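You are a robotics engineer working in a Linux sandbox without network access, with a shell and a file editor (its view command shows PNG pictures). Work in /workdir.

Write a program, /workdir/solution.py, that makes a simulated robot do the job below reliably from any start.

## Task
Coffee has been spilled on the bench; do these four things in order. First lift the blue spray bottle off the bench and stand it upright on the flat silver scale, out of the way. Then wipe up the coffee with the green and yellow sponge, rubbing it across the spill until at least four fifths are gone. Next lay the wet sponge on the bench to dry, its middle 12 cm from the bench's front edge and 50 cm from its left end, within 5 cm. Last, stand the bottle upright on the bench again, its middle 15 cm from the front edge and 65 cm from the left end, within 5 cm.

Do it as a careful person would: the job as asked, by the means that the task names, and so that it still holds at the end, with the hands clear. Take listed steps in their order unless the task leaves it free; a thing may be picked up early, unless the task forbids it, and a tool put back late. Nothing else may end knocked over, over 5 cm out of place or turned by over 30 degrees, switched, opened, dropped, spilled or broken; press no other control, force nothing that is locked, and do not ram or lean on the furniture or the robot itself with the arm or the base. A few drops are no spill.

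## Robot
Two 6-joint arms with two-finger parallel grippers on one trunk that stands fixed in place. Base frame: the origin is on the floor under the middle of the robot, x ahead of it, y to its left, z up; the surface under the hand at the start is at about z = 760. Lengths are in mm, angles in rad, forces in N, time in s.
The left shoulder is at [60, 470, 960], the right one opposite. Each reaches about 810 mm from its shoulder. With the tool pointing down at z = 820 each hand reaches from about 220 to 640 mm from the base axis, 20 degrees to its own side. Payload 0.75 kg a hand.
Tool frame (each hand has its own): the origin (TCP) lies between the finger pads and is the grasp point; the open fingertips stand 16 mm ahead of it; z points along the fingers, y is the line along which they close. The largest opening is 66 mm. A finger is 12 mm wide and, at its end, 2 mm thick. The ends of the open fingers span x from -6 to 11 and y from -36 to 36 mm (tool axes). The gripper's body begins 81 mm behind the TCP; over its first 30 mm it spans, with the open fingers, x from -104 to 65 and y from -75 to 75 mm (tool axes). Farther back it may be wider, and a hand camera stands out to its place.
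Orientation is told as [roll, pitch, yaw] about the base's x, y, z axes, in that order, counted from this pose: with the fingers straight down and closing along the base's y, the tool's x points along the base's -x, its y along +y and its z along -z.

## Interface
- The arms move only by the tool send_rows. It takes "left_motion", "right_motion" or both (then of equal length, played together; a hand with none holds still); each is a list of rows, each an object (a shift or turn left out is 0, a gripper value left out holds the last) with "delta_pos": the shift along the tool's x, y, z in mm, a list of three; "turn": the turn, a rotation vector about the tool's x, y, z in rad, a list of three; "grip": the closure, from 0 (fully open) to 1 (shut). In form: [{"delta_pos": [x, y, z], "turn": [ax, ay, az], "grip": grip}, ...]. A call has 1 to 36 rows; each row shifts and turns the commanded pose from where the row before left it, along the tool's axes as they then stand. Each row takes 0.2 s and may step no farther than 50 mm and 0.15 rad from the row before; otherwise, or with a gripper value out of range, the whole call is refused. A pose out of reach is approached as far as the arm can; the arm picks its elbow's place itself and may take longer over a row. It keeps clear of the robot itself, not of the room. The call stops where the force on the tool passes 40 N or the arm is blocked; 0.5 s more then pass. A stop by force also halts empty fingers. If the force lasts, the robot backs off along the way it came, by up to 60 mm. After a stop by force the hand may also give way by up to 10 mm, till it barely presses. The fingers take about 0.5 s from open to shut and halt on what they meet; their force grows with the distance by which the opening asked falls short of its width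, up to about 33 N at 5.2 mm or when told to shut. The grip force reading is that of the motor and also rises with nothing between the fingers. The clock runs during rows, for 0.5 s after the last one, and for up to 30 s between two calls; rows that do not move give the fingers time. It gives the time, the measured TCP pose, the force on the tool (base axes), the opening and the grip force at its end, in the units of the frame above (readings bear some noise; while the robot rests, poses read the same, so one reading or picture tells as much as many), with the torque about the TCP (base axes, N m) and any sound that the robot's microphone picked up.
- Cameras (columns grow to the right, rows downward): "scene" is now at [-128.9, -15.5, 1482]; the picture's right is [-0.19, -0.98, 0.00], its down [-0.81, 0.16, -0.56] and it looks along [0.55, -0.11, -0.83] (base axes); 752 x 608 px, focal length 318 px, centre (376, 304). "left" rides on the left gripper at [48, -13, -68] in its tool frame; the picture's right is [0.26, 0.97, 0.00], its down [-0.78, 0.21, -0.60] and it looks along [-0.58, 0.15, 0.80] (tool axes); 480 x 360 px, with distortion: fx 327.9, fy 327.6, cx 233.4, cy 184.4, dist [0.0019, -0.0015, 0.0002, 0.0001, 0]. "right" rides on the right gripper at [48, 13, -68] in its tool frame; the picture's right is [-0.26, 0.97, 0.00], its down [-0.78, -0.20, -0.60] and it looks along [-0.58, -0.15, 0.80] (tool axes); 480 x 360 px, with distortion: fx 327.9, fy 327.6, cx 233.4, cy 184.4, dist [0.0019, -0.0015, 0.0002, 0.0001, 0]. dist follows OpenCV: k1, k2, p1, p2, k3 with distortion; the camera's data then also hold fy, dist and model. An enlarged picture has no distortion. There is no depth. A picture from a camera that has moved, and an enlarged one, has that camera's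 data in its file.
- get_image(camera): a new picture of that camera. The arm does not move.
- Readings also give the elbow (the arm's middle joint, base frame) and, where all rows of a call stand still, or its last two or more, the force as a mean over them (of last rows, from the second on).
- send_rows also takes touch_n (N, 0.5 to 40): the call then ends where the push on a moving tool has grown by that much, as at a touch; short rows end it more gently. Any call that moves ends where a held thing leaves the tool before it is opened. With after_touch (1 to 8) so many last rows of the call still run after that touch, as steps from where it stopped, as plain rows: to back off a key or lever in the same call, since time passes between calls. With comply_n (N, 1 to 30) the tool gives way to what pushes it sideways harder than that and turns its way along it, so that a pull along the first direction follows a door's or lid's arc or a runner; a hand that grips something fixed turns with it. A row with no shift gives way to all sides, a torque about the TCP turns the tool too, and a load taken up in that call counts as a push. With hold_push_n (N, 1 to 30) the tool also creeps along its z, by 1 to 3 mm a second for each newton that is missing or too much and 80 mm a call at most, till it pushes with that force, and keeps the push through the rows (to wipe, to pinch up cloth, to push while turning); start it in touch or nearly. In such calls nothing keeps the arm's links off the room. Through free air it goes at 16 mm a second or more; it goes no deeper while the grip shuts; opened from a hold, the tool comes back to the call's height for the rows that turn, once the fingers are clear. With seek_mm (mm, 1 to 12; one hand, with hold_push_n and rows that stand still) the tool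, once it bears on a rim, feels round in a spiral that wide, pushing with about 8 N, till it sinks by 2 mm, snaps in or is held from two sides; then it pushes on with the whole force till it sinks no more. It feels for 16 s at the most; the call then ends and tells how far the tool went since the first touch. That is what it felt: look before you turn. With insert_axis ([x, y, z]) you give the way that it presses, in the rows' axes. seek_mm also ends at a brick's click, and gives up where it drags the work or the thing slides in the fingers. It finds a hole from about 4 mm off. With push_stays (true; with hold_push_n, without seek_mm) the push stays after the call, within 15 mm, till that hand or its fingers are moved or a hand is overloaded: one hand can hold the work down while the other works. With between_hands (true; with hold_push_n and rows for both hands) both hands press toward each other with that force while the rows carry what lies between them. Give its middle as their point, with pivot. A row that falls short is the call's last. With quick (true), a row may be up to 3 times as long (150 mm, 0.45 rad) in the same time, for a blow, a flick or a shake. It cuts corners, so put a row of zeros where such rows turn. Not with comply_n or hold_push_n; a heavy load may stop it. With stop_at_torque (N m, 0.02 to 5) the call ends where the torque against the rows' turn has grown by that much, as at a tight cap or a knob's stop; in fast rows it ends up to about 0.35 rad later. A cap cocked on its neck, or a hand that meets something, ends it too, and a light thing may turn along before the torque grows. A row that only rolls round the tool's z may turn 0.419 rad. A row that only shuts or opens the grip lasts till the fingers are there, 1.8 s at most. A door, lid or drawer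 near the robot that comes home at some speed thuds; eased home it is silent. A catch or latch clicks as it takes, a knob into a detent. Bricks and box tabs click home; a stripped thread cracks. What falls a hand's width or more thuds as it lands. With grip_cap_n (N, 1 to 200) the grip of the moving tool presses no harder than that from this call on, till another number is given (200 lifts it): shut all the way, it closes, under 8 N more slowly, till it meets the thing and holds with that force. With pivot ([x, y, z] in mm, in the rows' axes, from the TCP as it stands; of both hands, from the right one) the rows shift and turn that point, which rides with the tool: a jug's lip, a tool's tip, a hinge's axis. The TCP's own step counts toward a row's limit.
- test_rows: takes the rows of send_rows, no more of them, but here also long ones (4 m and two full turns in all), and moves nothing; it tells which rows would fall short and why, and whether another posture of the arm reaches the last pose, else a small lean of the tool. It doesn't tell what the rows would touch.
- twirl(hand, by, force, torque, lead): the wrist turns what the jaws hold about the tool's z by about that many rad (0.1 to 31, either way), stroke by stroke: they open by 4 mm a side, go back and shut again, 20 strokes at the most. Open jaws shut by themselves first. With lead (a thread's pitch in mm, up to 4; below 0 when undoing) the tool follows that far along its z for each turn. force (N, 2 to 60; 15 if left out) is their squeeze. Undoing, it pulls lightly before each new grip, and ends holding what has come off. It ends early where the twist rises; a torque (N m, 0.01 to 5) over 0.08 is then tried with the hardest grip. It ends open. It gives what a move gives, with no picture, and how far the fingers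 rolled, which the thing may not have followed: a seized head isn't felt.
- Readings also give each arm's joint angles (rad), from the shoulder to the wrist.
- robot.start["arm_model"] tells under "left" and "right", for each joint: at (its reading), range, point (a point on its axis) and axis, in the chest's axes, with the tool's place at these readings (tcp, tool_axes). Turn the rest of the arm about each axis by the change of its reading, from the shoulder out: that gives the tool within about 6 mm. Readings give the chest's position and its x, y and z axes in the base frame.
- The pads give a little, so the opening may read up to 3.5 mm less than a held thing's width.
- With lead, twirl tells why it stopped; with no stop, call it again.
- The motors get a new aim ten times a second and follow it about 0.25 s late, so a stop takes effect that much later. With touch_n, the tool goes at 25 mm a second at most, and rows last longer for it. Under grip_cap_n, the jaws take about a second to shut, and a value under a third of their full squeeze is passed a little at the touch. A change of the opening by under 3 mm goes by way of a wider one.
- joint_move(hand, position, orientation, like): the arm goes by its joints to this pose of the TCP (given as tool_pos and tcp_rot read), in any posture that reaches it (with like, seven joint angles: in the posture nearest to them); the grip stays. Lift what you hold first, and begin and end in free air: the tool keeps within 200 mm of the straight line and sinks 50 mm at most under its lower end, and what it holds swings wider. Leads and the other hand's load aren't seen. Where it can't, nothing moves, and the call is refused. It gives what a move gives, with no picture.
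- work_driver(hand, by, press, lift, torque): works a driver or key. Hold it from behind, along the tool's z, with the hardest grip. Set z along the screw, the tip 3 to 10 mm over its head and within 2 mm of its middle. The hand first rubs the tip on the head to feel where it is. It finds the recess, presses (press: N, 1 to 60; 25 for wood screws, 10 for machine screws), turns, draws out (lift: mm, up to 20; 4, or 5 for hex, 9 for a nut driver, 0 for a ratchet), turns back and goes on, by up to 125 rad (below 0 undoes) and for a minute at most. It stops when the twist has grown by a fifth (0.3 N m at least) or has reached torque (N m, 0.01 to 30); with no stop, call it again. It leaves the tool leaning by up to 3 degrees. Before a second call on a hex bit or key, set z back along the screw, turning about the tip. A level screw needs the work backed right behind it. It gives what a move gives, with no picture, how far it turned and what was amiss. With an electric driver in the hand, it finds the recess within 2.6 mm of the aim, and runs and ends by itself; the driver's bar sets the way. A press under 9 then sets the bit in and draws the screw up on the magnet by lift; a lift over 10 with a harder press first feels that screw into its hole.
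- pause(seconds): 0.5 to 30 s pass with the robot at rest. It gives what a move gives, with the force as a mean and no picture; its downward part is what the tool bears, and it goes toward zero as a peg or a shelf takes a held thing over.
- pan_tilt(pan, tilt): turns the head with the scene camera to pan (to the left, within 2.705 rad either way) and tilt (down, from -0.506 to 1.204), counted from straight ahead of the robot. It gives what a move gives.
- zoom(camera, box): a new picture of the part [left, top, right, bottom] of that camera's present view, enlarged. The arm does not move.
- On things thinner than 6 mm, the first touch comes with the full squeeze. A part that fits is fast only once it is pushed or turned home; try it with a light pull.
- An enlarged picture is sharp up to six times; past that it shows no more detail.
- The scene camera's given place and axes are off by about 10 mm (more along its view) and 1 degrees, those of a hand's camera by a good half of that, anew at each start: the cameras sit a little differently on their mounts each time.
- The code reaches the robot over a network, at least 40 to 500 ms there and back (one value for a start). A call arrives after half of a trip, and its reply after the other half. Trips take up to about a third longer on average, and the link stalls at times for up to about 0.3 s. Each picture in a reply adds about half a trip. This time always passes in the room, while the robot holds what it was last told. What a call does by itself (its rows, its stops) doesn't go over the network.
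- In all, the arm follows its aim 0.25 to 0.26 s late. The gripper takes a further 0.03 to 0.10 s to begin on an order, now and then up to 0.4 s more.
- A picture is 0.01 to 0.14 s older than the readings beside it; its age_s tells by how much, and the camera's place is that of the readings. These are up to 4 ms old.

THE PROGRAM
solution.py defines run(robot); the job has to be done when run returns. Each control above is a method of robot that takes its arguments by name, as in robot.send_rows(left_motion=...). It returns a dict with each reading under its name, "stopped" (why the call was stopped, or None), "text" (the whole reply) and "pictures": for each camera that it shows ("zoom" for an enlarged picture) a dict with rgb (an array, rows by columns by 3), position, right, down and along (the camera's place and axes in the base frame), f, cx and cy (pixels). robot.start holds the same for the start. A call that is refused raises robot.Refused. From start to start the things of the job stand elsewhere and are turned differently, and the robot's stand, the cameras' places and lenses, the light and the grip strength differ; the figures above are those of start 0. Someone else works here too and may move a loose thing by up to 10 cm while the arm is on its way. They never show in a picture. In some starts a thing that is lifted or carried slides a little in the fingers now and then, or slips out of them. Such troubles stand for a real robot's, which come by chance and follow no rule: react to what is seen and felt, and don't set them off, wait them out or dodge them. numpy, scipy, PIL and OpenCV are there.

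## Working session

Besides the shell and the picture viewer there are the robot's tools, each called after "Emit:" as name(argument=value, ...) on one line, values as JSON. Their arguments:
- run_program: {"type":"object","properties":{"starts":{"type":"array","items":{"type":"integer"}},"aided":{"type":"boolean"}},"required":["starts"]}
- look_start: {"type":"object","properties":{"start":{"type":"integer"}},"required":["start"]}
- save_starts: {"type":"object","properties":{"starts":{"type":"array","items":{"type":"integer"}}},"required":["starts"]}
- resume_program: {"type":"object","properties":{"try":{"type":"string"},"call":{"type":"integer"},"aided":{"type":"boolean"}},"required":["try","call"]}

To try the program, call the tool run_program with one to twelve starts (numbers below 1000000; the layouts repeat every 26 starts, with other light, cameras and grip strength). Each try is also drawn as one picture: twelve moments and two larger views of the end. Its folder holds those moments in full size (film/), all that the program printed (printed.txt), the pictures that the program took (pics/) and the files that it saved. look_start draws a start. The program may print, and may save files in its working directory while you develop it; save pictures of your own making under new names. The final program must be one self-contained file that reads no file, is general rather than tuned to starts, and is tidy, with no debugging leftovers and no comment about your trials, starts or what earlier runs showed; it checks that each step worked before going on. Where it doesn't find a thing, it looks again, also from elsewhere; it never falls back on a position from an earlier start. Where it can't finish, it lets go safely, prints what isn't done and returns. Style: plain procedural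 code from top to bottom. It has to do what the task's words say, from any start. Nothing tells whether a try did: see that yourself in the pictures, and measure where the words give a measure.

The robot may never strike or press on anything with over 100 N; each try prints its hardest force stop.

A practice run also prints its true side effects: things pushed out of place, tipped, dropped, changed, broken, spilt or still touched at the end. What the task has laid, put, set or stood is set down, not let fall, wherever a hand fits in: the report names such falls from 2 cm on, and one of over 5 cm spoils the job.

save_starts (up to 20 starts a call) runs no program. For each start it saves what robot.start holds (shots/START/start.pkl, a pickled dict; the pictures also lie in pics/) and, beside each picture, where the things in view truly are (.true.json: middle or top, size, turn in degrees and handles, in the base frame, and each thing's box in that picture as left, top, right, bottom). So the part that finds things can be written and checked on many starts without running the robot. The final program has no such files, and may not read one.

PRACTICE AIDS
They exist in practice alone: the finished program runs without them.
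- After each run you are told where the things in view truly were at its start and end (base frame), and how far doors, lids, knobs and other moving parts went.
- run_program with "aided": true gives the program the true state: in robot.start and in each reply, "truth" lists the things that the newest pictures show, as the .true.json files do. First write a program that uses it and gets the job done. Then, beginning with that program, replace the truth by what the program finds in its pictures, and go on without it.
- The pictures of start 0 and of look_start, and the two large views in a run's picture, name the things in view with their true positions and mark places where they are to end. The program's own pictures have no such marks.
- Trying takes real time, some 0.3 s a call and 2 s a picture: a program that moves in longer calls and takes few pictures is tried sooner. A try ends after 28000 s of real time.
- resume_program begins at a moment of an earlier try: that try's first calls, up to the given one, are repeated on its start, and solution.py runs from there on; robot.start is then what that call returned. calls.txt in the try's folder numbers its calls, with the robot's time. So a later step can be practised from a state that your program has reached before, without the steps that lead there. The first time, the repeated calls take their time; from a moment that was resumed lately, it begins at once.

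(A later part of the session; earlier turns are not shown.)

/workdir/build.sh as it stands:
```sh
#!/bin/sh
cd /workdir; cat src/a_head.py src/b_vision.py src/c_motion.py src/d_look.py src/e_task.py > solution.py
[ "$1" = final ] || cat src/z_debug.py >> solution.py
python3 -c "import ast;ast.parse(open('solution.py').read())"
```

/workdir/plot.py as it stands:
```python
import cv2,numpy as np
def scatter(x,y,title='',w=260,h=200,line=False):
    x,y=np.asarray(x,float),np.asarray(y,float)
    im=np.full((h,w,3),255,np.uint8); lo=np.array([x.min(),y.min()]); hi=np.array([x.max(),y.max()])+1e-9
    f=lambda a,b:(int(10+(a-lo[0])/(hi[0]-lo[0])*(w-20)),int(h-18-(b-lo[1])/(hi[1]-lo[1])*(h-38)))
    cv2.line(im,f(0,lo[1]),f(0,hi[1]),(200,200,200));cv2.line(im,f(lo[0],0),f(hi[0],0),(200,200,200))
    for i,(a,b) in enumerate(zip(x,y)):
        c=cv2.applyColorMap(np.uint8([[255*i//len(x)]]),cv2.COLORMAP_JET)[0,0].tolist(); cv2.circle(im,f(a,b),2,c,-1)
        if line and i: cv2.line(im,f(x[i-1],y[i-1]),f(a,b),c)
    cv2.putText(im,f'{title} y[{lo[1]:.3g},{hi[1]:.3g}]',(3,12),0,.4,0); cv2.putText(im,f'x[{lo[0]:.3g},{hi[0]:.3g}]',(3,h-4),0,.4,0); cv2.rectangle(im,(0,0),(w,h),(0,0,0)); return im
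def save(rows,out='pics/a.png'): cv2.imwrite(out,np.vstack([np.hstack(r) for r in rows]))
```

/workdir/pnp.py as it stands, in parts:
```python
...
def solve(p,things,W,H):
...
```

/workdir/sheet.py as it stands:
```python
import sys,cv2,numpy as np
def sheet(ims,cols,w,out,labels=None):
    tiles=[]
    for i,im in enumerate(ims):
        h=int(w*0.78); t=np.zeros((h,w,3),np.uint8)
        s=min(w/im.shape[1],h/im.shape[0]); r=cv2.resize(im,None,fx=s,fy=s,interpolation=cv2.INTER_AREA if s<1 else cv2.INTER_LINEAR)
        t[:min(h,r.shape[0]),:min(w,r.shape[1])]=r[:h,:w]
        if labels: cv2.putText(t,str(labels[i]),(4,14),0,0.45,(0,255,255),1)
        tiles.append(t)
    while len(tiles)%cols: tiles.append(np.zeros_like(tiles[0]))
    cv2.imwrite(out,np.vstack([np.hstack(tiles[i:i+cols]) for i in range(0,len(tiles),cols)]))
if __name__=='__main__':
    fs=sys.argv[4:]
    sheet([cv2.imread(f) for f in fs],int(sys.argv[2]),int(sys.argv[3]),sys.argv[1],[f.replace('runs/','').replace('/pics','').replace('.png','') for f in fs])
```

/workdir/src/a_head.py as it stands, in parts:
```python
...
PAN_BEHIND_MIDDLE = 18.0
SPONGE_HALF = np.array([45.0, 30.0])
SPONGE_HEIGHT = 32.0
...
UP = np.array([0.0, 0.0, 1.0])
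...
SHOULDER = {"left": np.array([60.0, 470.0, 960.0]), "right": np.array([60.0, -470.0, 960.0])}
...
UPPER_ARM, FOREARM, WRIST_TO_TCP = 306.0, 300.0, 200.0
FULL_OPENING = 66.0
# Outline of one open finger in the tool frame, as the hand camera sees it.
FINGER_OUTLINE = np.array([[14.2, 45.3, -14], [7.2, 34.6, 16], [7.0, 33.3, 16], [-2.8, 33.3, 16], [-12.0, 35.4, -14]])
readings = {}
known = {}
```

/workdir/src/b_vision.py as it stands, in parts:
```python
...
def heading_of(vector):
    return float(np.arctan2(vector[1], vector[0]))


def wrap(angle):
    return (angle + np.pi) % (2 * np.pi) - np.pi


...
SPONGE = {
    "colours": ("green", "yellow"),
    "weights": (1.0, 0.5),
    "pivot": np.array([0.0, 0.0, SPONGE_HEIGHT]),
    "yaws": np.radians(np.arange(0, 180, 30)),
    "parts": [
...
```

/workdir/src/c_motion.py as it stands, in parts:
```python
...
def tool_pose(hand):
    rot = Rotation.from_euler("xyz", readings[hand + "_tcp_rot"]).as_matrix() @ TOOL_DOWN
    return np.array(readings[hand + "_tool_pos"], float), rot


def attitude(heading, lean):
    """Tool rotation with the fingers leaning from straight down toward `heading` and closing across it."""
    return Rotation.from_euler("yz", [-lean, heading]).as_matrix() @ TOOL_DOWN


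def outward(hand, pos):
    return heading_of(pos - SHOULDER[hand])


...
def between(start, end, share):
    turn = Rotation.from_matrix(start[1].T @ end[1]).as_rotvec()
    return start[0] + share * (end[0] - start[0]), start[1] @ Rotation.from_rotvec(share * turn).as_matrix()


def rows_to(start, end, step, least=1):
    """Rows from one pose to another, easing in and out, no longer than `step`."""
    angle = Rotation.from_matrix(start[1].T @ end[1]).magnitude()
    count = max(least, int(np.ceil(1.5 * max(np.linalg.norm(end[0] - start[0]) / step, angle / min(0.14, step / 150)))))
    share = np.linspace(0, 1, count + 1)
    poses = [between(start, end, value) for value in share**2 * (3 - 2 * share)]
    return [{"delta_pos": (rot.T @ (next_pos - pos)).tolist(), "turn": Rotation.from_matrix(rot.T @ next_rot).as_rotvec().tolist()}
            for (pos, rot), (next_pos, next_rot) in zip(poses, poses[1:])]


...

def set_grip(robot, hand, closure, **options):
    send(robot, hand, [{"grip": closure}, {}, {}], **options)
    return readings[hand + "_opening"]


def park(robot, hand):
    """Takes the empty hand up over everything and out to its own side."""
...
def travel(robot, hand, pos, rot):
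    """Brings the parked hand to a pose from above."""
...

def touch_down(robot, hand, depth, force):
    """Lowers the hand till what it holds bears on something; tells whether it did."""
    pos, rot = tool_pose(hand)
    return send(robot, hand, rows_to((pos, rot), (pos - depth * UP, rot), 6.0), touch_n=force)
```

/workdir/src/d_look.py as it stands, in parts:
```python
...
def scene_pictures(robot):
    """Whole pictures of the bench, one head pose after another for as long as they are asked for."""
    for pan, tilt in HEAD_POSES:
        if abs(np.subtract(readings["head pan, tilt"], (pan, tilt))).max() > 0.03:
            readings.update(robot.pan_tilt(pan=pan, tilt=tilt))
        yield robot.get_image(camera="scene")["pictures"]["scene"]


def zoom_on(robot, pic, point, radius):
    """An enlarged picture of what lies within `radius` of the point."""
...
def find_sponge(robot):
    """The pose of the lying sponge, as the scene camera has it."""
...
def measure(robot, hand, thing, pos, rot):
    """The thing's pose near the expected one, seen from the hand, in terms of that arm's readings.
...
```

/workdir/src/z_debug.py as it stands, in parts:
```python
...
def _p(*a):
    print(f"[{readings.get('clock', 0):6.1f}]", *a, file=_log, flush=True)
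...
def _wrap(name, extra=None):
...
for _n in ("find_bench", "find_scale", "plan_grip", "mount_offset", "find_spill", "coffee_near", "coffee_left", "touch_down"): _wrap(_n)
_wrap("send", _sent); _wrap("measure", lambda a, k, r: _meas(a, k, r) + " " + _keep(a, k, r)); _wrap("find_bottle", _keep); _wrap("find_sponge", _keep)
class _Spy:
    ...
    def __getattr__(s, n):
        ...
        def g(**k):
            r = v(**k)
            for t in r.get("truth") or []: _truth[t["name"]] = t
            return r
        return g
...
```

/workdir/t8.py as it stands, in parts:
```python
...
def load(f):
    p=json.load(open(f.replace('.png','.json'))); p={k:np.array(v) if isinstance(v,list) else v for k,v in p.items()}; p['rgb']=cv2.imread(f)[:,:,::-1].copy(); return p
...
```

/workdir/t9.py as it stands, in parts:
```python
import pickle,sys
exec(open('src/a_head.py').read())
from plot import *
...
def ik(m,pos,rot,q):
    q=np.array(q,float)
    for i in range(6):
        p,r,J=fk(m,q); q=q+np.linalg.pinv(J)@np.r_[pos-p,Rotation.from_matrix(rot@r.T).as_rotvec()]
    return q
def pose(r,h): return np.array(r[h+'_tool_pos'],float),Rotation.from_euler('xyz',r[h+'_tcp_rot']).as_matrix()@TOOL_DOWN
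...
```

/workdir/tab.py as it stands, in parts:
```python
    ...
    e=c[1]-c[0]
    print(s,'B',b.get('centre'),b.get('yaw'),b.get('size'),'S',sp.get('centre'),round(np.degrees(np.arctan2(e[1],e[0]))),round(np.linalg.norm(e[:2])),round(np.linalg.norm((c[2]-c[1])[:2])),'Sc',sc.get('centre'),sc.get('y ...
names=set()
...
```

View /workdir/pics/a.png

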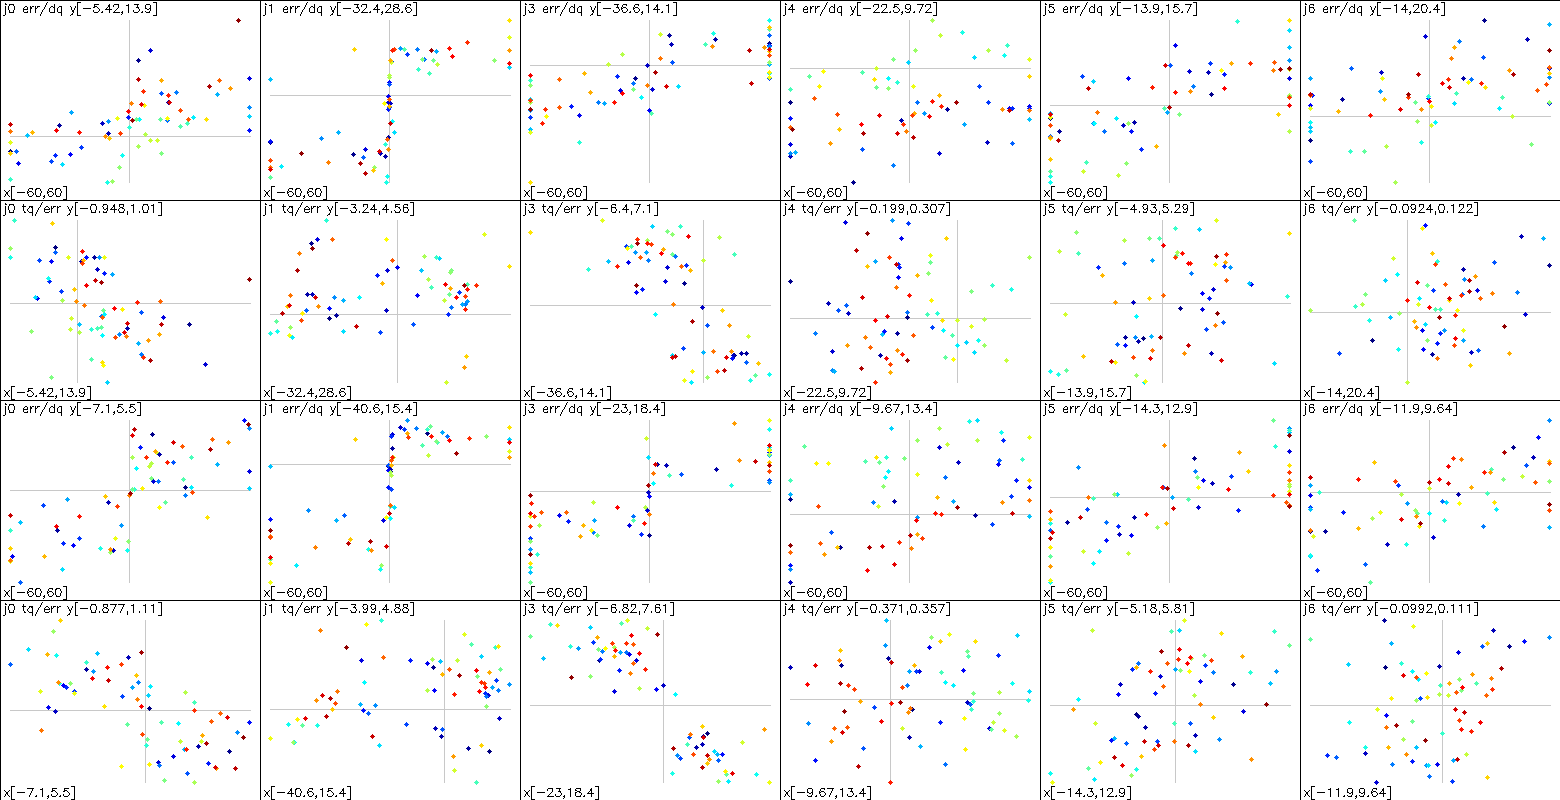

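```bash
cd /workdir && cat > t10.py <<'E'
from t9 import *
np.set_printoptions(precision=0,suppress=True,linewidth=170)
M,log=pickle.load(open(f'runs/008_start5/log.pkl','rb')); m=M['left']
cp,cr=pose(log[0][2],'left'); last=None;lc=None
for h,rows,r in log[:32]:
    if h=='right': continue
    for row in rows or []:
        cp=cp+cr@np.array(row.get('delta_pos',[0,0,0])); cr=cr@Rotation.from_rotvec(row.get('turn',[0,0,0])).as_matrix()
    p,R=pose(r,'left'); q=ik(m,p,R,r['left_joint angles']); c=ik(m,cp,cr,q)
    I=[0,1,3,4,5,6]
    if last is not None: print(len(rows),'dc',((c-lc)*1000)[I],'e',((c-q)*1000)[I],'ep',cp-p,'er',Rotation.from_matrix(cr@R.T).as_rotvec()*1000,'F',np.array(r['left_wrist_force']),np.array(r['left_wrist_torque'])*100)
    last=q;lc=c
E
python3 t10.py
```

```text
7 dc [  28.   29.  414. -101. -743. -407.] e [ 0. 11.  8.  2. -5. -5.] ep [-2.  1. -7.] er [ 9. 11. -4.] F [ 2. -2.  6.] [22. 22.  8.]
4 dc [ 15. -13. -19. -41.  23.  53.] e [  4.  -3. -11.  -5.   6.   6.] ep [ 1. -3.  4.] er [-3. -8. -0.] F [-5.  6. -5.] [-33. -19.   1.]
4 dc [-44.   9.  22.  37. -62. -64.] e [-3.  6.  7. -0. -4. -5.] ep [-1.  2. -4.] er [ 7.  5. -2.] F [ 2. -4.  5.] [20. 29. 13.]
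4 dc [ 21.  -7.  32.  -5. -17.  19.] e [ 3. -1.  6.  2. -3. -0.] ep [-2. -0. -1.] er [-0.  2. -2.] F [ 8. -5.  3.] [21. 34.  6.]
5 dc [ -14.   -1.    9. -103.   27.   56.] e [ -1.  -2.   7. -10.   2.   5.] ep [-1.  3. -1.] er [9. 0. 0.] F [ 6. -6.  0.] [-32. -12.   1.]
4 dc [-12.  20.  -7.  41. -34. -33.] e [-5. 13. -0.  7. -6. -7.] ep [ 1.  1. -5.] er [1. 9. 1.] F [-5.  4.  3.] [30. 19.  1.]
4 dc [17. -1. -6. 17. 19.  3.] e [ 1. 10. -5. 10. -2. -6.] ep [-0. -2. -3.] er [-2.  8. -1.] F [-8.  9. -1.] [-17. -30. -12.]
5 dc [  99.  -33.  -14. -168.  100.  252.] e [  1. -19.  -8.   3.   8.   1.] ep [ 1. -2. 10.] er [-16. -13.   3.] F [ 3. -0. -8.] [-36. -11.  -5.]
4 dc [ -65.   16.  -43.  107.   12. -114.] e [-5. -4. -6.  4.  3. -0.] ep [2. 0. 3.] er [-7. -3.  7.] F [-7.  6. -6.] [-16. -30. -11.]
3 dc [-27.   1.   4.  48. -28. -72.] e [-4. -2. -1.  7. -6. -5.] ep [ 2. -1.  2.] er [-10.  -3.   2.] F [-2.  1. -1.] [30. 17.  6.]
6 dc [ 67. -91. 110. -90. -33.  67.] e [  6. -19.  10.  -7.  -7.   7.] ep [-2. -0.  5.] er [-10. -14.  -4.] F [11. -9. -1.] [ 9. 21. 10.]
5 dc [  3.  10. -59.  65.  39. -53.] e [ 3. -8. -7.  5. -2. -3.] ep [ 1. -4.  6.] er [-15.  -9.  -4.] F [-1.  4. -7.] [-11. -19.  -9.]
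4 dc [-41.  18.  -7.  52. -28. -64.] e [ -4.  10. -11.  10.  -5. -10.] ep [ 3. -3. -0.] er [-8.  1. -1.] F [-9.  7. -0.] [34. 20.  1.]
8 dc [ -25.   10. -110.   43.   39.   -5.] e [ -4.  12. -12.   2.   3.   1.] ep [ 3. -1. -1.] er [0. 4. 6.] F [-12.   9.  -4.] [-15. -32.  -9.]
6 dc [-41. -20.  76.  37. -47. -96.] e [-1. -9.  3. -2. -2. -2.] ep [0. 1. 3.] er [-3. -7. -1.] F [11. -9.  2.] [22. 24.  3.]
4 dc [ 25.   8.  17. -40.   1.  54.] e [ 2. -0.  5. -3.  2.  4.] ep [-2.  1. -1.] er [5. 3. 0.] F [ 6. -3.  3.] [ 5. 20.  6.]
7 dc [-64. -40. 117.  55. -75. -45.] e [ -7. -18.  10.   8.  -6.  -9.] ep [-0.  2.  4.] er [-11.  -9.   2.] F [ 12. -10.  -1.] [30. 20. -2.]
5 dc [ 22.  56. -24.  15. -30.  15.] e [ 1. 10. -6.  5. -4. -1.] ep [ 1. -2. -2.] er [-4.  2.  1.] F [-10.  10.   1.] [32. 23. -5.]
4 dc [ 27.  16. -33. -22.  21.  24.] e [ -0.  13. -10.   2.   4.  -4.] ep [ 2. -1. -2.] er [ 4.  5. -3.] F [-11.   8.  -1.] [-15. -32.  -6.]
8 dc [ 92. -69. 139. -81. -45. 142.] e [  5. -16.   2.  -8.   5.  10.] ep [-1. -0.  5.] er [-4. -9.  0.] F [ 11. -10.  -3.] [21. 30. 10.]
6 dc [ -12.   40. -126.   11.  113.  -22.] e [ -3.  15. -15.  -0.  11.  -1.] ep [ 2. -0. -2.] er [10.  8.  2.] F [-10.   8.  -3.] [-20. -30.  -9.]
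4 dc [-29.  22. -21.  24. -10. -65.] e [-1. 11. -7.  2.  0.  1.] ep [ 1. -1. -2.] er [1. 4. 3.] F [-10.   8.  -1.] [10. -4. -4.]
6 dc [  46.  -58.  147.  -61. -153.  107.] e [  2. -19.   9.   3.  -7.  -5.] ep [-1. -0.  5.] er [-13. -11.  -6.] F [ 12. -10.  -3.] [25. 29. 11.]
7 dc [ -59.  -62. -531.   91.  641. -212.] e [ -2.  -1. -21.  -0.  11.  -2.] ep [ 2. -1.  7.] er [-6. -9.  1.] F [-6.  3. -8.] [-13. -27.  -5.]
10 dc [ 382.  539. -701.    4.  -36. -118.] e [  0.   9. -13.  12.   0.  -8.] ep [-1. -3. -0.] er [-6.  6. -9.] F [-12.  22.  -9.] [-12.  -3.   4.]
6 dc [-40. -21.  20.  35.  83.  15.] e [ -6. -15.   9.  13.   2.  -1.] ep [-1.  3.  5.] er [-9.  9.  4.] F [  5. -12.   5.] [-23. -28.  -4.]
5 dc [ 37. -67. 103. -18. -47.  32.] e [  0. -35.  11.   6.  -9.  -2.] ep [-2.  2. 16.] er [-32. -10.  -3.] F [ 12. -24.   7.] [32. 28.  1.]
4 dc [  5.  17.  -7. -13. -40.  -1.] e [  2. -19.   2.   5. -11.  -3.] ep [-2. -1. 11.] er [-26.  -8.  -5.] F [ 0. -0. -2.] [31. 26.  3.]
5 dc [  -8.  -23.  100.   52. -121. -102.] e [ -5. -36.  16.  12. -14.  -8.] ep [-1.  3. 16.] er [-34.  -8.  -3.] F [ 10. -24.   4.] [40.  9.  3.]
3 dc [-15.  -4.  26.  32. -67. -10.] e [ -5. -29.   2.  13.  -4.  -7.] ep [-0.  1. 17.] er [-33.  -6.  -1.] F [ 11. -22.   4.] [40.  7.  0.]
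```

```bash
cd /workdir && python3 - <<'E'
import pickle
print({(tuple(s['chest position']),str(s['chest axes'])) for s in (pickle.load(open(f'shots/{n}/start.pkl','rb')) for n in range(26))})
s=open('src/c_motion.py').read()
a=s.index('def rows_to'); b=s.index('def set_grip')
new='''def forward(hand, joints):
    """The tool's pose at these joint angles, and how it shifts and turns with each joint."""
    model = known["arms"][hand]
    shift, rot = np.array(readings["chest position"]), np.transpose(readings["chest axes"])
    points, axes = [], []
    for point, axis, turn in zip(np.array(model["point"]), np.array(model["axis"]), joints - model["at"]):
        points.append(shift + rot @ point)
        axes.append(rot @ axis)
        rot = rot @ Rotation.from_rotvec(axis * turn).as_matrix()
        shift = points[-1] - rot @ point
    pos = shift + rot @ model["tcp"]
    return pos, rot @ np.transpose(model["tool_axes"]), np.c_[np.cross(axes, pos - points), axes].T


def joints_for(hand, pose, joints):
    """The joint angles, near the given ones, that put the tool at the pose."""
    weight = np.repeat([1 / WRIST_TO_TCP, 1.0], 3)
    for _ in range(3):
        pos, rot, slopes = forward(hand, joints)
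        error = np.r_[pose[0] - pos, Rotation.from_matrix(pose[1] @ rot.T).as_rotvec()] * weight
        slopes = slopes * weight[:, None]
        joints = joints + slopes.T @ np.linalg.solve(slopes @ slopes.T + 1e-3 * np.eye(6), error)
    return joints


def present_joints(hand):
    return joints_for(hand, tool_pose(hand), np.array(readings[hand + "_joint angles"]))


def line(start, end, step):
    """Poses from one to another, easing in and out, no farther apart than `step`."""
    angle = Rotation.from_matrix(start[1].T @ end[1]).magnitude()
    count = max(2, int(np.ceil(1.5 * max(np.linalg.norm(end[0] - start[0]) / step, angle / min(0.1, step / 150)))))
    share = np.linspace(0, 1, count + 1)
    return [between(start, end, value) for value in share**2 * (3 - 2 * share)]


def rows_through(poses):
    return [{"delta_pos": (rot.T @ (next_pos - pos)).tolist(), "turn": Rotation.from_matrix(rot.T @ next_rot).as_rotvec().tolist()}
            for (pos, rot), (next_pos, next_rot) in zip(poses, poses[1:])]


def send(robot, hand, rows, **options):
    for first in range(0, len(rows), 36):
        readings.update(robot.send_rows(**{hand + "_motion": rows[first:first + 36]}, **options))
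        if readings["stopped"]:
            raise RuntimeError(f"the {hand} arm was stopped: {readings['stopped']}")


def move(robot, hand, pos, rot, step=30.0, within=None):
    """Goes straight to the pose, and again till it is `within` that distance.

    Friction holds each joint some way behind its aim, so the aim leads by that much in the joint's direction of travel.
    """
    for _ in range(4):
        joints, lead = present_joints(hand), known.get(hand + " lead", 0 * JOINT_LAG)
        aims = []
        for pose in line(tool_pose(hand), (pos, rot), step):
            before, joints = joints, joints_for(hand, pose, joints)
            lead = np.clip(lead + 10 * (joints - before), -JOINT_LAG, JOINT_LAG)
            ahead = forward(hand, joints)[2] @ lead
            aims.append((pose[0] + ahead[:3], Rotation.from_rotvec(ahead[3:]).as_matrix() @ pose[1]))
        send(robot, hand, rows_through(aims))
        known[hand + " lead"] = np.clip(joints + lead - present_joints(hand), -JOINT_LAG, JOINT_LAG)
        if within is None or np.linalg.norm(tool_pose(hand)[0] - pos) < within:
            break


'''
s=s[:a]+new+s[b:]
s=s[:s.index('def touch_down')]
open('src/c_motion.py','w').write(s)
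h=open('src/a_head.py').read()
h=h.replace("FULL_OPENING = 66.0\n","JOINT_LAG = np.array([2.0, 14.0, 0.0, 7.0, 3.0, 3.0, 2.0]) / 1000\nFULL_OPENING = 66.0\n").replace("[45.0, 30.0]","[47.0, 32.3]")
open('src/a_head.py','w').write(h)
d=open('src/z_debug.py').read()
d=d.replace('_wrap("send", _sent);','''def _moved(a, k, r):
    pos, rot = tool_pose(a[1]); return f"err {pos - a[2]} rot {np.degrees(Rotation.from_matrix(rot @ a[3].T).as_rotvec())}"
_wrap("send", _sent); _wrap("move", _moved);''')
d=d.replace('''            for t in r.get("truth") or []: _truth[t["name"]] = t
''','''            for t in r.get("truth") or []: _truth[t["name"]] = t
''')
open('src/z_debug.py','w').write(d)
E
cat > exp/e2.py <<'E'
def snap(robot, pic, point, tag):
    z = zoom_on(robot, pic, point, 110)
    cv2.imwrite(f"snap_{len(known.setdefault('snaps', [])):02d}_{tag}.jpg", z["rgb"][:, :, ::-1]); known['snaps'].append(0)
    _p("SNAP", tag, _truth.get("bench sponge"))

def run(robot):
    readings.update(robot.start); known["arms"] = robot.start["arm_model"]
    for hand in SHOULDER:
        park(robot, hand)
    pos, rot = find_sponge(robot)
    pic = next(scene_pictures(robot))
    hand, lean = "left", 0.0
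    flip = 0.0 if abs(wrap(heading_of(rot[:, 0]) - outward(hand, pos))) < np.pi / 2 else np.pi
    grip = np.array([0, 0, 25.0])
    def grip_pose(pos, rot): return pos + grip, rot @ attitude(flip, lean)
    tcp, tool = grip_pose(pos, rot)
    travel(robot, hand, tcp - tool @ (-35, 0, 125), tool)
    for height in (55, 35, 29, 25, 20, 12, 0):
        pos, rot = measure(robot, hand, SPONGE, pos, rot)
        tcp, tool = grip_pose(pos, rot)
        move(robot, hand, tcp + height * UP, tool, 15.0, 1.0)
        if height < 30: snap(robot, pic, pos, height)
    measure(robot, hand, SPONGE, pos, rot)
    for g in (0.1, 0.2, 0.35, 0.5):
        set_grip(robot, hand, g)
        snap(robot, pic, pos, g)
    robot.get_image(camera=hand)
    held, tool = tool_pose(hand)
    move(robot, hand, held + 30 * UP, tool, 12.0, 4.0)
    snap(robot, pic, pos, "up")
    robot.get_image(camera=hand)
E
cat > x.sh <<'E'
#!/bin/sh
cd /workdir; cat src/a_head.py src/b_vision.py src/c_motion.py src/d_look.py "$@" src/z_debug.py > solution.py
E
chmod +x x.sh; ./x.sh exp/e2.py
```

```text
{((0.1, 0.3, 960.0), '[[1.0, -0.0002, 0.0], [0.0002, 1.0, 0.0], [0.0, 0.0, 1.0]]'), ((-0.1, 0.0, 960.1), '[[1.0, -0.0002, 0.0], [0.0002, 1.0, 0.0], [0.0, 0.0, 1.0]]'), ((0.2, -0.1, 960.1), '[[1.0, -0.0002, 0.0], [0.0002, 1.0, 0.0], [0.0, 0.0, 1.0]]'), ((0.1, 0.1, 960.0), '[[1.0, -0.0002, 0.0], [0.0002, 1.0, 0.0], [0.0, 0.0, 1.0]]'), ((0.1, 0.0, 960.1), '[[1.0, -0.0002, 0.0], [0.0002, 1.0, 0.0], [0.0, 0.0, 1.0]]'), ((0.1, -0.2, 960.1), '[[1.0, -0.0002, 0.0], [0.0002, 1.0, 0.0], [0.0, 0.0, 1.0]]'), ((0.0, 0.0, 960.2), '[[1.0, -0.0002, 0.0], [0.0002, 1.0, 0.0], [0.0, 0.0, 1.0]]'), ((0.1, 0.1, 959.8), '[[1.0, 0.0, 0.0], [0.0, 1.0, 0.0], [0.0, 0.0, 1.0]]'), ((-0.1, -0.1, 960.2), '[[1.0, -0.0002, 0.0], [0.0002, 1.0, 0.0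], [0.0, 0.0, 1.0]]'), ((0.0, 0.1, 960.0), '[[1.0, -0.0002, 0.0], [0.0002, 1.0, 0.0], [0.0, 0.0, 1.0]]'), ((0.2, 0.1, 960.0), '[[1.0, 0.0, 0.0], [0.0, 1.0, 0.0], [0.0, 0.0, 1.0]]'), ((-0.0, -0.1, 960.1), '[[1.0, -0.0002, 0.0], [0.0002, 1.0, 0.0], [0.0, 0.0, 1.0]]'), ((0.0, -0.1, 959.9), '[[1.0, 0.0, 0.0], [0.0, 1.0, 0.0], [0.0, 0.0, 1.0]]'), ((-0.1, -0.2, 960.0), '[[1.0, 0.0, 0.0], [0.0, 1.0, 0.0], [0.0, 0.0, 1.0]]'), ((-0.1, -0.2, 959.9), '[[1.0, -0.0002, 0.0], [0.0002, 1.0, 0.0], [0.0, 0.0, 1.0]]'), ((-0.2, 0.1, 960.1), '[[1.0, -0.0002, 0.0], [0.0002, 1.0, 0.0], [0.0, 0.0, 1.0]]'), ((-0.0, -0.0, 959.9), '[[1.0, -0.0002, 0.0], [0.0002, 1.0, 0.0], [0.0, 0.0, 1.0]]'), ((-0.2, -0.0, 960.0), '[[1.0, 0.0, 0.0], [0.0, 1.0, 0.0], [0.0, 0.0, 1.0]]'), ((-0.1, 0.0, 959.9), '[[1.0, 0.0, 0.0], [0.0, 1.0, 0.0], [0.0, 0.0, 1.0]]'), ((0.3, -0.1, 960.3), '[[1.0, -0.0002, 0.0], [0.0002, 1.0, 0.0], [0.0, 0.0, 1.0]]'), ((0.1, 0.1, 959.9), '[[1.0, -0.0002, 0.0], [0.0002, 1.0, 0.0], [0.0, 0.0, 1.0]]'), ((-0.0, 0.0, 960.1), '[[1.0, -0.0002, 0.0], [0.0002, 1.0, 0.0], [0.0, 0.0, 1.0]]'), ((0.1, 0.2, 960.1), '[[1.0, -0.0002, 0.0], [0.0002, 1.0, 0.0], [0.0, 0.0, 1.0]]')}
```

Emit:
run_program(starts=[0], aided=true)

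```text
start 0: the program crashed; ended at 53 s after 47 calls; force stops 0; side effects: sponge is still touched; sponge was laid on the spill, not wiped over it; picture: runs/009_start0/film.png
truly, at the start (base frame, mm): glass cleaner bottle middle [436.0, -102.0, 872.0], turned 76.0 degrees; flat digital scale pan top [378.0, -300.0, 778.0], turned -90.0 degrees; bench sponge middle [333.0, 193.0, 776.0]; bench front top [410.0, -450.0, 760.0], turned -90.0 degrees; glass cleaner bottle trigger middle [428.0, -132.0, 940.0], turned to -0.0 degrees (shut 0.0, open 20.0); flat digital scale middle [360.0, -300.0, 769.0], turned -90.0 degrees; flat digital scale tare button middle [274.0, -355.0, 779.0], slid to -0.0 (shut 0.0, open 2.0); black hex nut middle [520.0, -183.0, 767.0], turned -70.0 degrees; undersize washer middle [519.0, -222.0, 765.0], turned -90.0 degrees; thin hex bolt middle [516.0, -142.0, 768.0], turned -12.0 degrees; blue goods tray middle [540.0, -180.0, 771.0], turned -90.0 degrees; large washer middle [560.0, -220.0, 765.0], turned -90.0 degrees; long hex bolt middle [560.0, -140.0, 769.0], turned 10.0 degrees; clear lot key middle [625.0, -81.0, 804.0], slid to -0.0 (shut 0.0, open 4.0); pen middle [525.0, 0.0, 765.0], turned -94.0 degrees; grey console cable middle [635.0, -235.0, 765.0]
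truly, at the end (base frame, mm): glass cleaner bottle middle [436.0, -102.0, 872.0], turned 76.0 degrees; flat digital scale pan top [378.0, -300.0, 778.0], turned -90.0 degrees; bench sponge middle [336.0, 189.0, 776.0]; bench front top [410.0, -450.0, 760.0], turned -90.0 degrees; ink pad middle [528.0, 210.0, 767.0], turned -90.0 degrees; blue dust cloth middle [350.0, 389.0, 764.0], its own corners [[234.0, 493.0, 764.0], [245.0, 276.0, 763.0], [463.0, 287.0, 767.0], [453.0, 502.0, 765.0]], 100% lying open; pen middle [525.0, 0.0, 765.0], turned -94.0 degrees; ink pad lid middle [602.0, 210.0, 765.0], turned to 182.0 degrees (shut 0.0, open 182.0); old yellow lot card middle [528.0, 420.0, 760.0], its own corners [[493.0, 485.0, 760.0], [487.0, 358.0, 760.0], [563.0, 354.0, 760.0], [569.0, 481.0, 760.0]], 100% lying open; count key middle [625.0, 81.0, 804.0], slid to -0.0 (shut 0.0, open 4.0); flat digital scale tare button middle [274.0, -355.0, 779.0], slid to -0.0 (shut 0.0, open 2.0); measure key middle [625.0, 27.0, 804.0], slid to -0.0 (shut 0.0, open 4.0); white lot card middle [620.0, 380.0, 760.0], turned -86.0 degrees; rig console cord middle [695.0, 221.0, 780.0]; add to lot key middle [625.0, -27.0, 804.0], slid to -0.0 (shut 0.0, open 4.0); flat digital scale middle [360.0, -300.0, 769.0], turned -90.0 degrees
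truly, parts that move: glass cleaner bottle trigger turns from 0 (shut) to 20 (open) degrees: -0 at the start, -0 to -0 on the way, -0 at the end; flat digital scale tare button slides from 0 (shut) to 2 (open) mm: -0 at the start, -0 to -0 on the way, -0 at the end; clear lot key slides from 0 (shut) to 4 (open) mm: -0 at the start, -0 to -0 on the way, -0 at the end; ink pad lid turns from 0 (shut) to 182 (open) degrees: 182 at the start, 182 to 182 on the way, 182 at the end; count key slides from 0 (shut) to 4 (open) mm: -0 at the start, -0 to -0 on the way, -0 at the end; measure key slides from 0 (shut) to 4 (open) mm: -0 at the start, -0 to -0 on the way, -0 at the end; main switch turns from -22 (shut) to 22 (open) degrees: 22 at the start, 22 to 22 on the way, 22 at the end; add to lot key slides from 0 (shut) to 4 (open) mm: -0 at the start, -0 to -0 on the way, -0 at the end
Traceback (most recent call last):
  File "solution.py", line 732, in run
    _run(_Spy(robot))
    ~~~~^^^^^^^^^^^^^
  File "solution.py", line 665, in run
    set_grip(robot, hand, g)
    ~~~~~~~~^^^^^^^^^^^^^^^^
  File "solution.py", line 462, in set_grip
    send(robot, hand, [{"grip": closure}, {}, {}], **options)
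    ~~~~^^^^^^^^^^^^^^^^^^^^^^^^^^^^^^^^^^^^^^^^^^^^^^^^^^^^^
  File "solution.py", line 691, in g
    try: r = f(*a, **k)
             ~^^^^^^^^^
  File "solution.py", line 439, in send
    raise RuntimeError(f"the {hand} arm was stopped: {readings['stopped']}")
RuntimeError: the left arm was stopped: stopped in row 2 (left hand): the held thing left the tool; the commanded pose is now the measured one
```

```bash
cd /workdir; cut -c1-250 runs/009_start0/log.txt | grep -v "send ->.* n[0-9]* d.*op 65" | sed 's/np.float64//g'; cd runs/009_start0; python3 ../../sheet.py ../../pics/a.png 5 384 fit_0[1-8].jpg snap*
```

```text
[   4.7] move -> None err [-2.7  0.3 -2.6] rot [-1.3  0.6  0.2]
[   8.4] move -> None err [ 1.6 -0.7 -1.2] rot [ 0.7  0.  -0. ]
[   9.7] find_sponge -> ([336.  186.5 760. ], <yaw -37.4 z [0. 0.]>) fit0 q [99.2 65.1] err [ 3.  -6.5  0. ]
[  14.3] move -> None err [-1.4  1.6 -3.7] rot [0.7 0.1 0. ]
[  16.4] move -> None err [ 1.3 -0.4 -0.8] rot [ 0.3  0.2 -0.5]
[  16.4] mount_offset -> [ 0.7  0.2 -3.2] 
[  16.4] measure -> ([326.8 193.2 758.8], <yaw -34.9 z [-2.2  1.1]>) in tool [-23.   -0.8 118.3] fit1 q [98.8 20.2] err [-6.2  0.2 -1.2]
[  22.5] move -> None err [ 0.2 -0.3  0.9] rot [-0.3  0.1  0. ]
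[  22.5] mount_offset -> [ 0.6  0.  -2.9] 
[  22.5] measure -> ([332.4 193.8 761.4], <yaw -34.6 z [0.5 1.1]>) in tool [-1.8  3.8 46.4] fit2 q [99.4  0. ] err [-0.6  0.8  1.4]
[  28.0] move -> None err [-1.   0.8 -1. ] rot [ 0.2  0.3 -0.2]
[  28.0] mount_offset -> [ 0.7  0.1 -2.8] 
[  28.0] measure -> ([332.7 193.5 761.4], <yaw -34.6 z [0.5 1.2]>) in tool [-1.7  0.4 27. ] fit3 q [99.5  0. ] err [-0.3  0.5  1.4]
[  30.2] move -> None err [ 0.  -0.3  0. ] rot [0.1 0.1 0.2]
[  30.2] SNAP 29 {'name': 'bench sponge', 'centre': [333.0, 193.0, 776.0], 'corners': [[387.0, 190.0, 777.0], [315.0, 244.0, 789.0], [279.0, 196.0, 763.0], [351.0, 142.0, 763.0]], 'top_z': 792.0}
[  30.2] mount_offset -> [ 0.6  0.1 -2.9] 
[  30.2] measure -> ([332.6 193.4 761.3], <yaw -34.5 z [0.4 1.1]>) in tool [ 0.2  0.5 22.1] fit4 q [99.4  0. ] err [-0.4  0.4  1.3]
[  32.9] move -> None err [ 0.   0.7 -0.6] rot [0.2 0.3 0.1]
[  32.9] SNAP 25 {'name': 'bench sponge', 'centre': [333.0, 193.0, 776.0], 'corners': [[387.0, 190.0, 777.0], [315.0, 244.0, 789.0], [279.0, 196.0, 777.0], [351.0, 142.0, 763.0]], 'top_z': 792.0}
[  32.9] measure -> ([332.6 193.4 761.3], <yaw -34.5 z [0.4 1.3]>) in tool [-0.4 -0.2 17.4] fit5 q [99.5  0. ] err [-0.4  0.4  1.3]
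[  37.8] move -> None err [ 1.  -0.1  0.4] rot [ 0.1  0.1 -0.2]
[  37.8] SNAP 20 {'name': 'bench sponge', 'centre': [333.0, 192.0, 776.0], 'corners': [[387.0, 191.0, 763.0], [314.0, 243.0, 777.0], [279.0, 194.0, 789.0], [352.0, 142.0, 763.0]], 'top_z': 792.0}
[  37.8] measure -> ([332.8 193.  761.4], <yaw -33.0 z [0.4 1. ]>) in tool [ 0.6 -0.4 13.4] fit6 q [99.5  0. ] err [-0.2  1.   1.4]
[  42.8] move -> None err [-2.2  1.6 -2.4] rot [ 0.4  0.4 -0.2]
[  42.8] SNAP 12 {'name': 'bench sponge', 'centre': [335.0, 190.0, 776.0], 'corners': [[389.0, 187.0, 789.0], [317.0, 241.0, 789.0], [281.0, 193.0, 763.0], [353.0, 139.0, 763.0]], 'top_z': 792.0}
[  42.8] measure -> ([335.  190.9 761.1], <yaw -34.2 z [0.1 1. ]>) in tool [-5.7 -0.7  2.8] fit7 q [99.2 10.2] err [0.  0.9 1.1]
[  44.5] move -> None err [0.3 0.4 0.4] rot [-0.1  0.1  0.3]
[  44.5] SNAP 0 {'name': 'bench sponge', 'centre': [335.0, 190.0, 776.0], 'corners': [[389.0, 188.0, 789.0], [317.0, 241.0, 763.0], [282.0, 192.0, 789.0], [354.0, 140.0, 763.0]], 'top_z': 792.0}
[  44.5] measure -> ([335.3 191.  761. ], <yaw -33.3 z [0.5 1.1]>) in tool [-0.2 -0.3 -6.5] fit8 q [99.1  0. ] err [0.3 1.  1. ]
[  47.1] send -> None l n3 d[0. 0. 0.]  at [336.0, 190.3, 786.5] F [-9.1, 9.3, 4.9] op 58.5 0.1
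[  47.1] SNAP 0.1 {'name': 'bench sponge', 'centre': [336.0, 190.0, 776.0], 'corners': [[390.0, 187.0, 789.0], [318.0, 241.0, 789.0], [282.0, 192.0, 789.0], [354.0, 139.0, 789.0]], 'top_z': 792.0}
[  49.3] send -> None l n3 d[0. 0. 0.]  at [336.3, 189.9, 786.5] F [-2.9, 2.8, 4.0] op 44.8 6.5
[  49.3] SNAP 0.2 {'name': 'bench sponge', 'centre': [336.0, 189.0, 776.0], 'corners': [[390.0, 187.0, 789.0], [319.0, 240.0, 789.0], [282.0, 192.0, 789.0], [354.0, 139.0, 789.0]], 'top_z': 792.0}
[  51.0] send -> None l n3 d[0. 0. 0.]  at [336.4, 189.8, 786.5] F [-2.3, 4.0, 4.5] op 43.9 6.2
[  51.0] SNAP 0.35 {'name': 'bench sponge', 'centre': [336.0, 189.0, 776.0], 'corners': [[389.0, 188.0, 763.0], [320.0, 240.0, 763.0], [283.0, 191.0, 763.0], [353.0, 139.0, 779.0]], 'top_z': 792.0}
[  52.5] send RAISED RuntimeError('the left arm was stopped: stopped in row 2 (left hand): the held thing left the tool; the commanded pose is now the measured one')
```

View /workdir/pics/a.png

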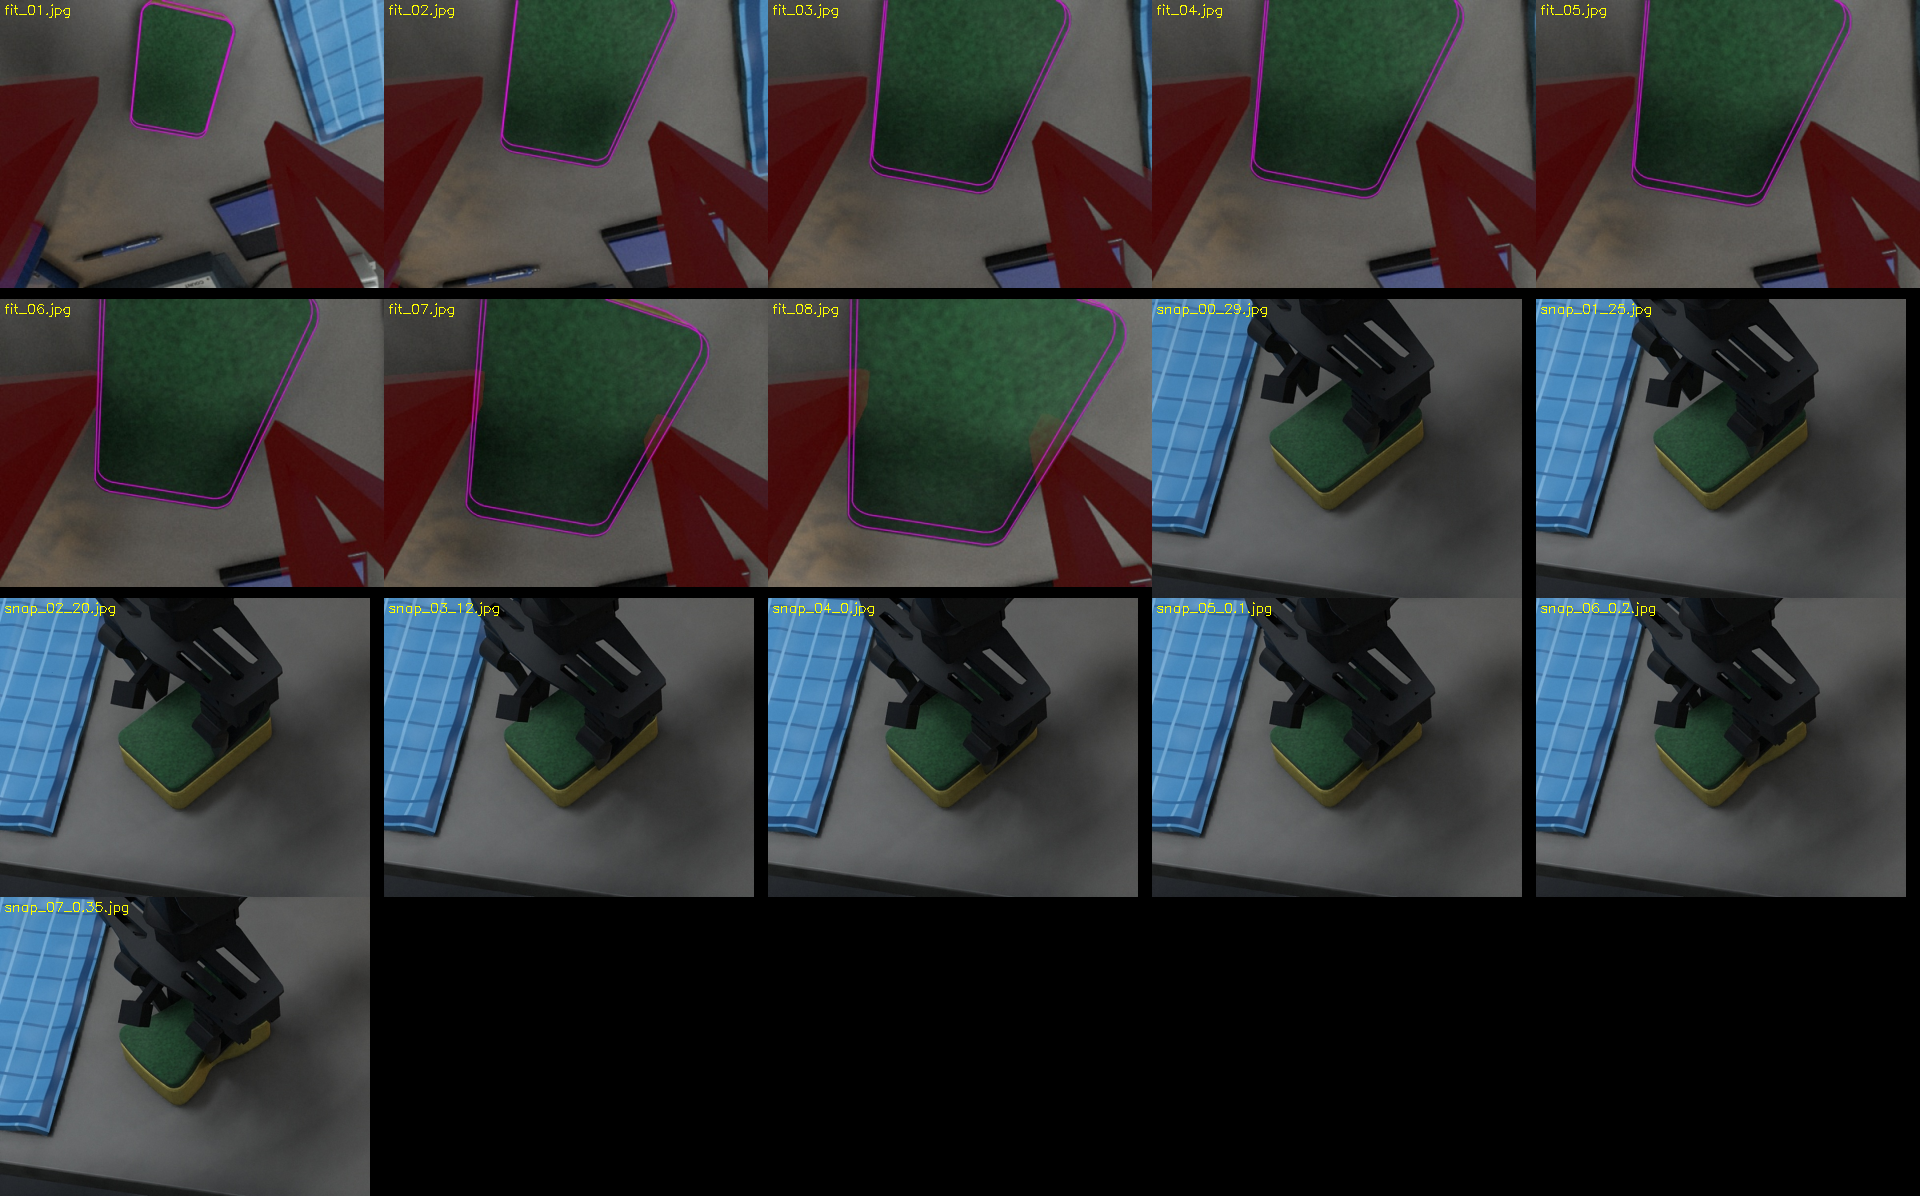

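```bash
cd /workdir && tail -14 runs/009_start0/calls.txt | cut -c1-260; ls runs/009_start0/film; nproc
```

```text
34 41.6 s send_rows
35 42.8 s send_rows
36 43.0 s zoom
37 43.2 s get_image
38 44.5 s send_rows
39 44.6 s zoom
40 44.9 s get_image
41 47.1 s send_rows
42 47.2 s zoom
43 49.3 s send_rows
44 49.4 s zoom
45 51.0 s send_rows
46 51.1 s zoom
47 52.5 s send_rows
00_0s.png
01_8s.png
02_10s.png
03_11s.png
04_16s.png
05_21s.png
06_27s.png
07_33s.png
08_38s.png
09_43s.png
10_49s.png
11_53s.png
2
```

View /workdir/runs/009_start0/film.png

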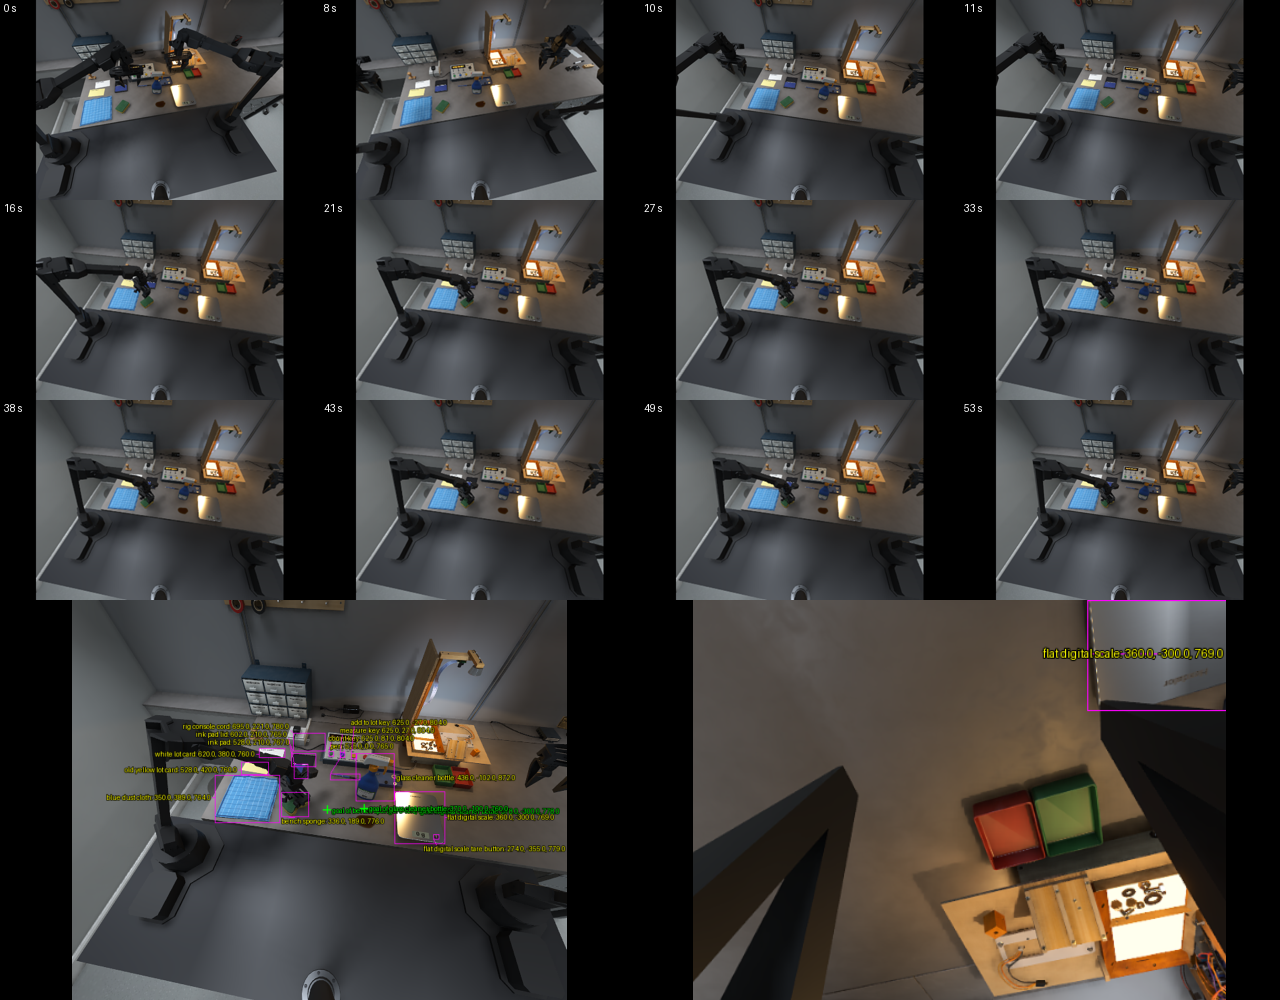

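```bash
cd /workdir && cat > exp/e3.py <<'E'
def snap(robot, pic, point, tag):
    z = zoom_on(robot, pic, point, 110)
    cv2.imwrite(f"snap_{len(known.setdefault('snaps', [])):02d}_{tag}.jpg", z["rgb"][:, :, ::-1]); known['snaps'].append(0)
    _p("SNAP", tag, _truth.get("bench sponge"))
def raw(robot, rows, **k):
    r = robot.send_rows(left_motion=rows, **k); readings.update(r)
    _p(rows[0], len(rows), k, r["stopped"], r["left_opening"], r["left_finger_force"], r["left_tool_pos"], r["left_wrist_force"])
def run(robot):
    import pickle
    st = pickle.load(open("/workdir/shots/0/start.pkl", "rb")) if False else None
    raw(robot, [{}])
    pic = robot.get_image(camera="scene")["pictures"]["scene"]
    pos = np.array([335, 190, 780.])
    for cap in (4, 8, 14):
        raw(robot, [{"grip": 1.0}], grip_cap_n=cap)
        for i in range(3): raw(robot, [{}, {}])
        snap(robot, pic, pos, cap)
        raw(robot, [{"delta_pos": [0, 0, -10]}] * 4)
        snap(robot, pic, pos, f"{cap}up")
        raw(robot, [{"delta_pos": [0, 0, 10]}] * 4)
        raw(robot, [{"grip": 0.0}])
E
./x.sh exp/e3.py
```

```text
(no output)
```

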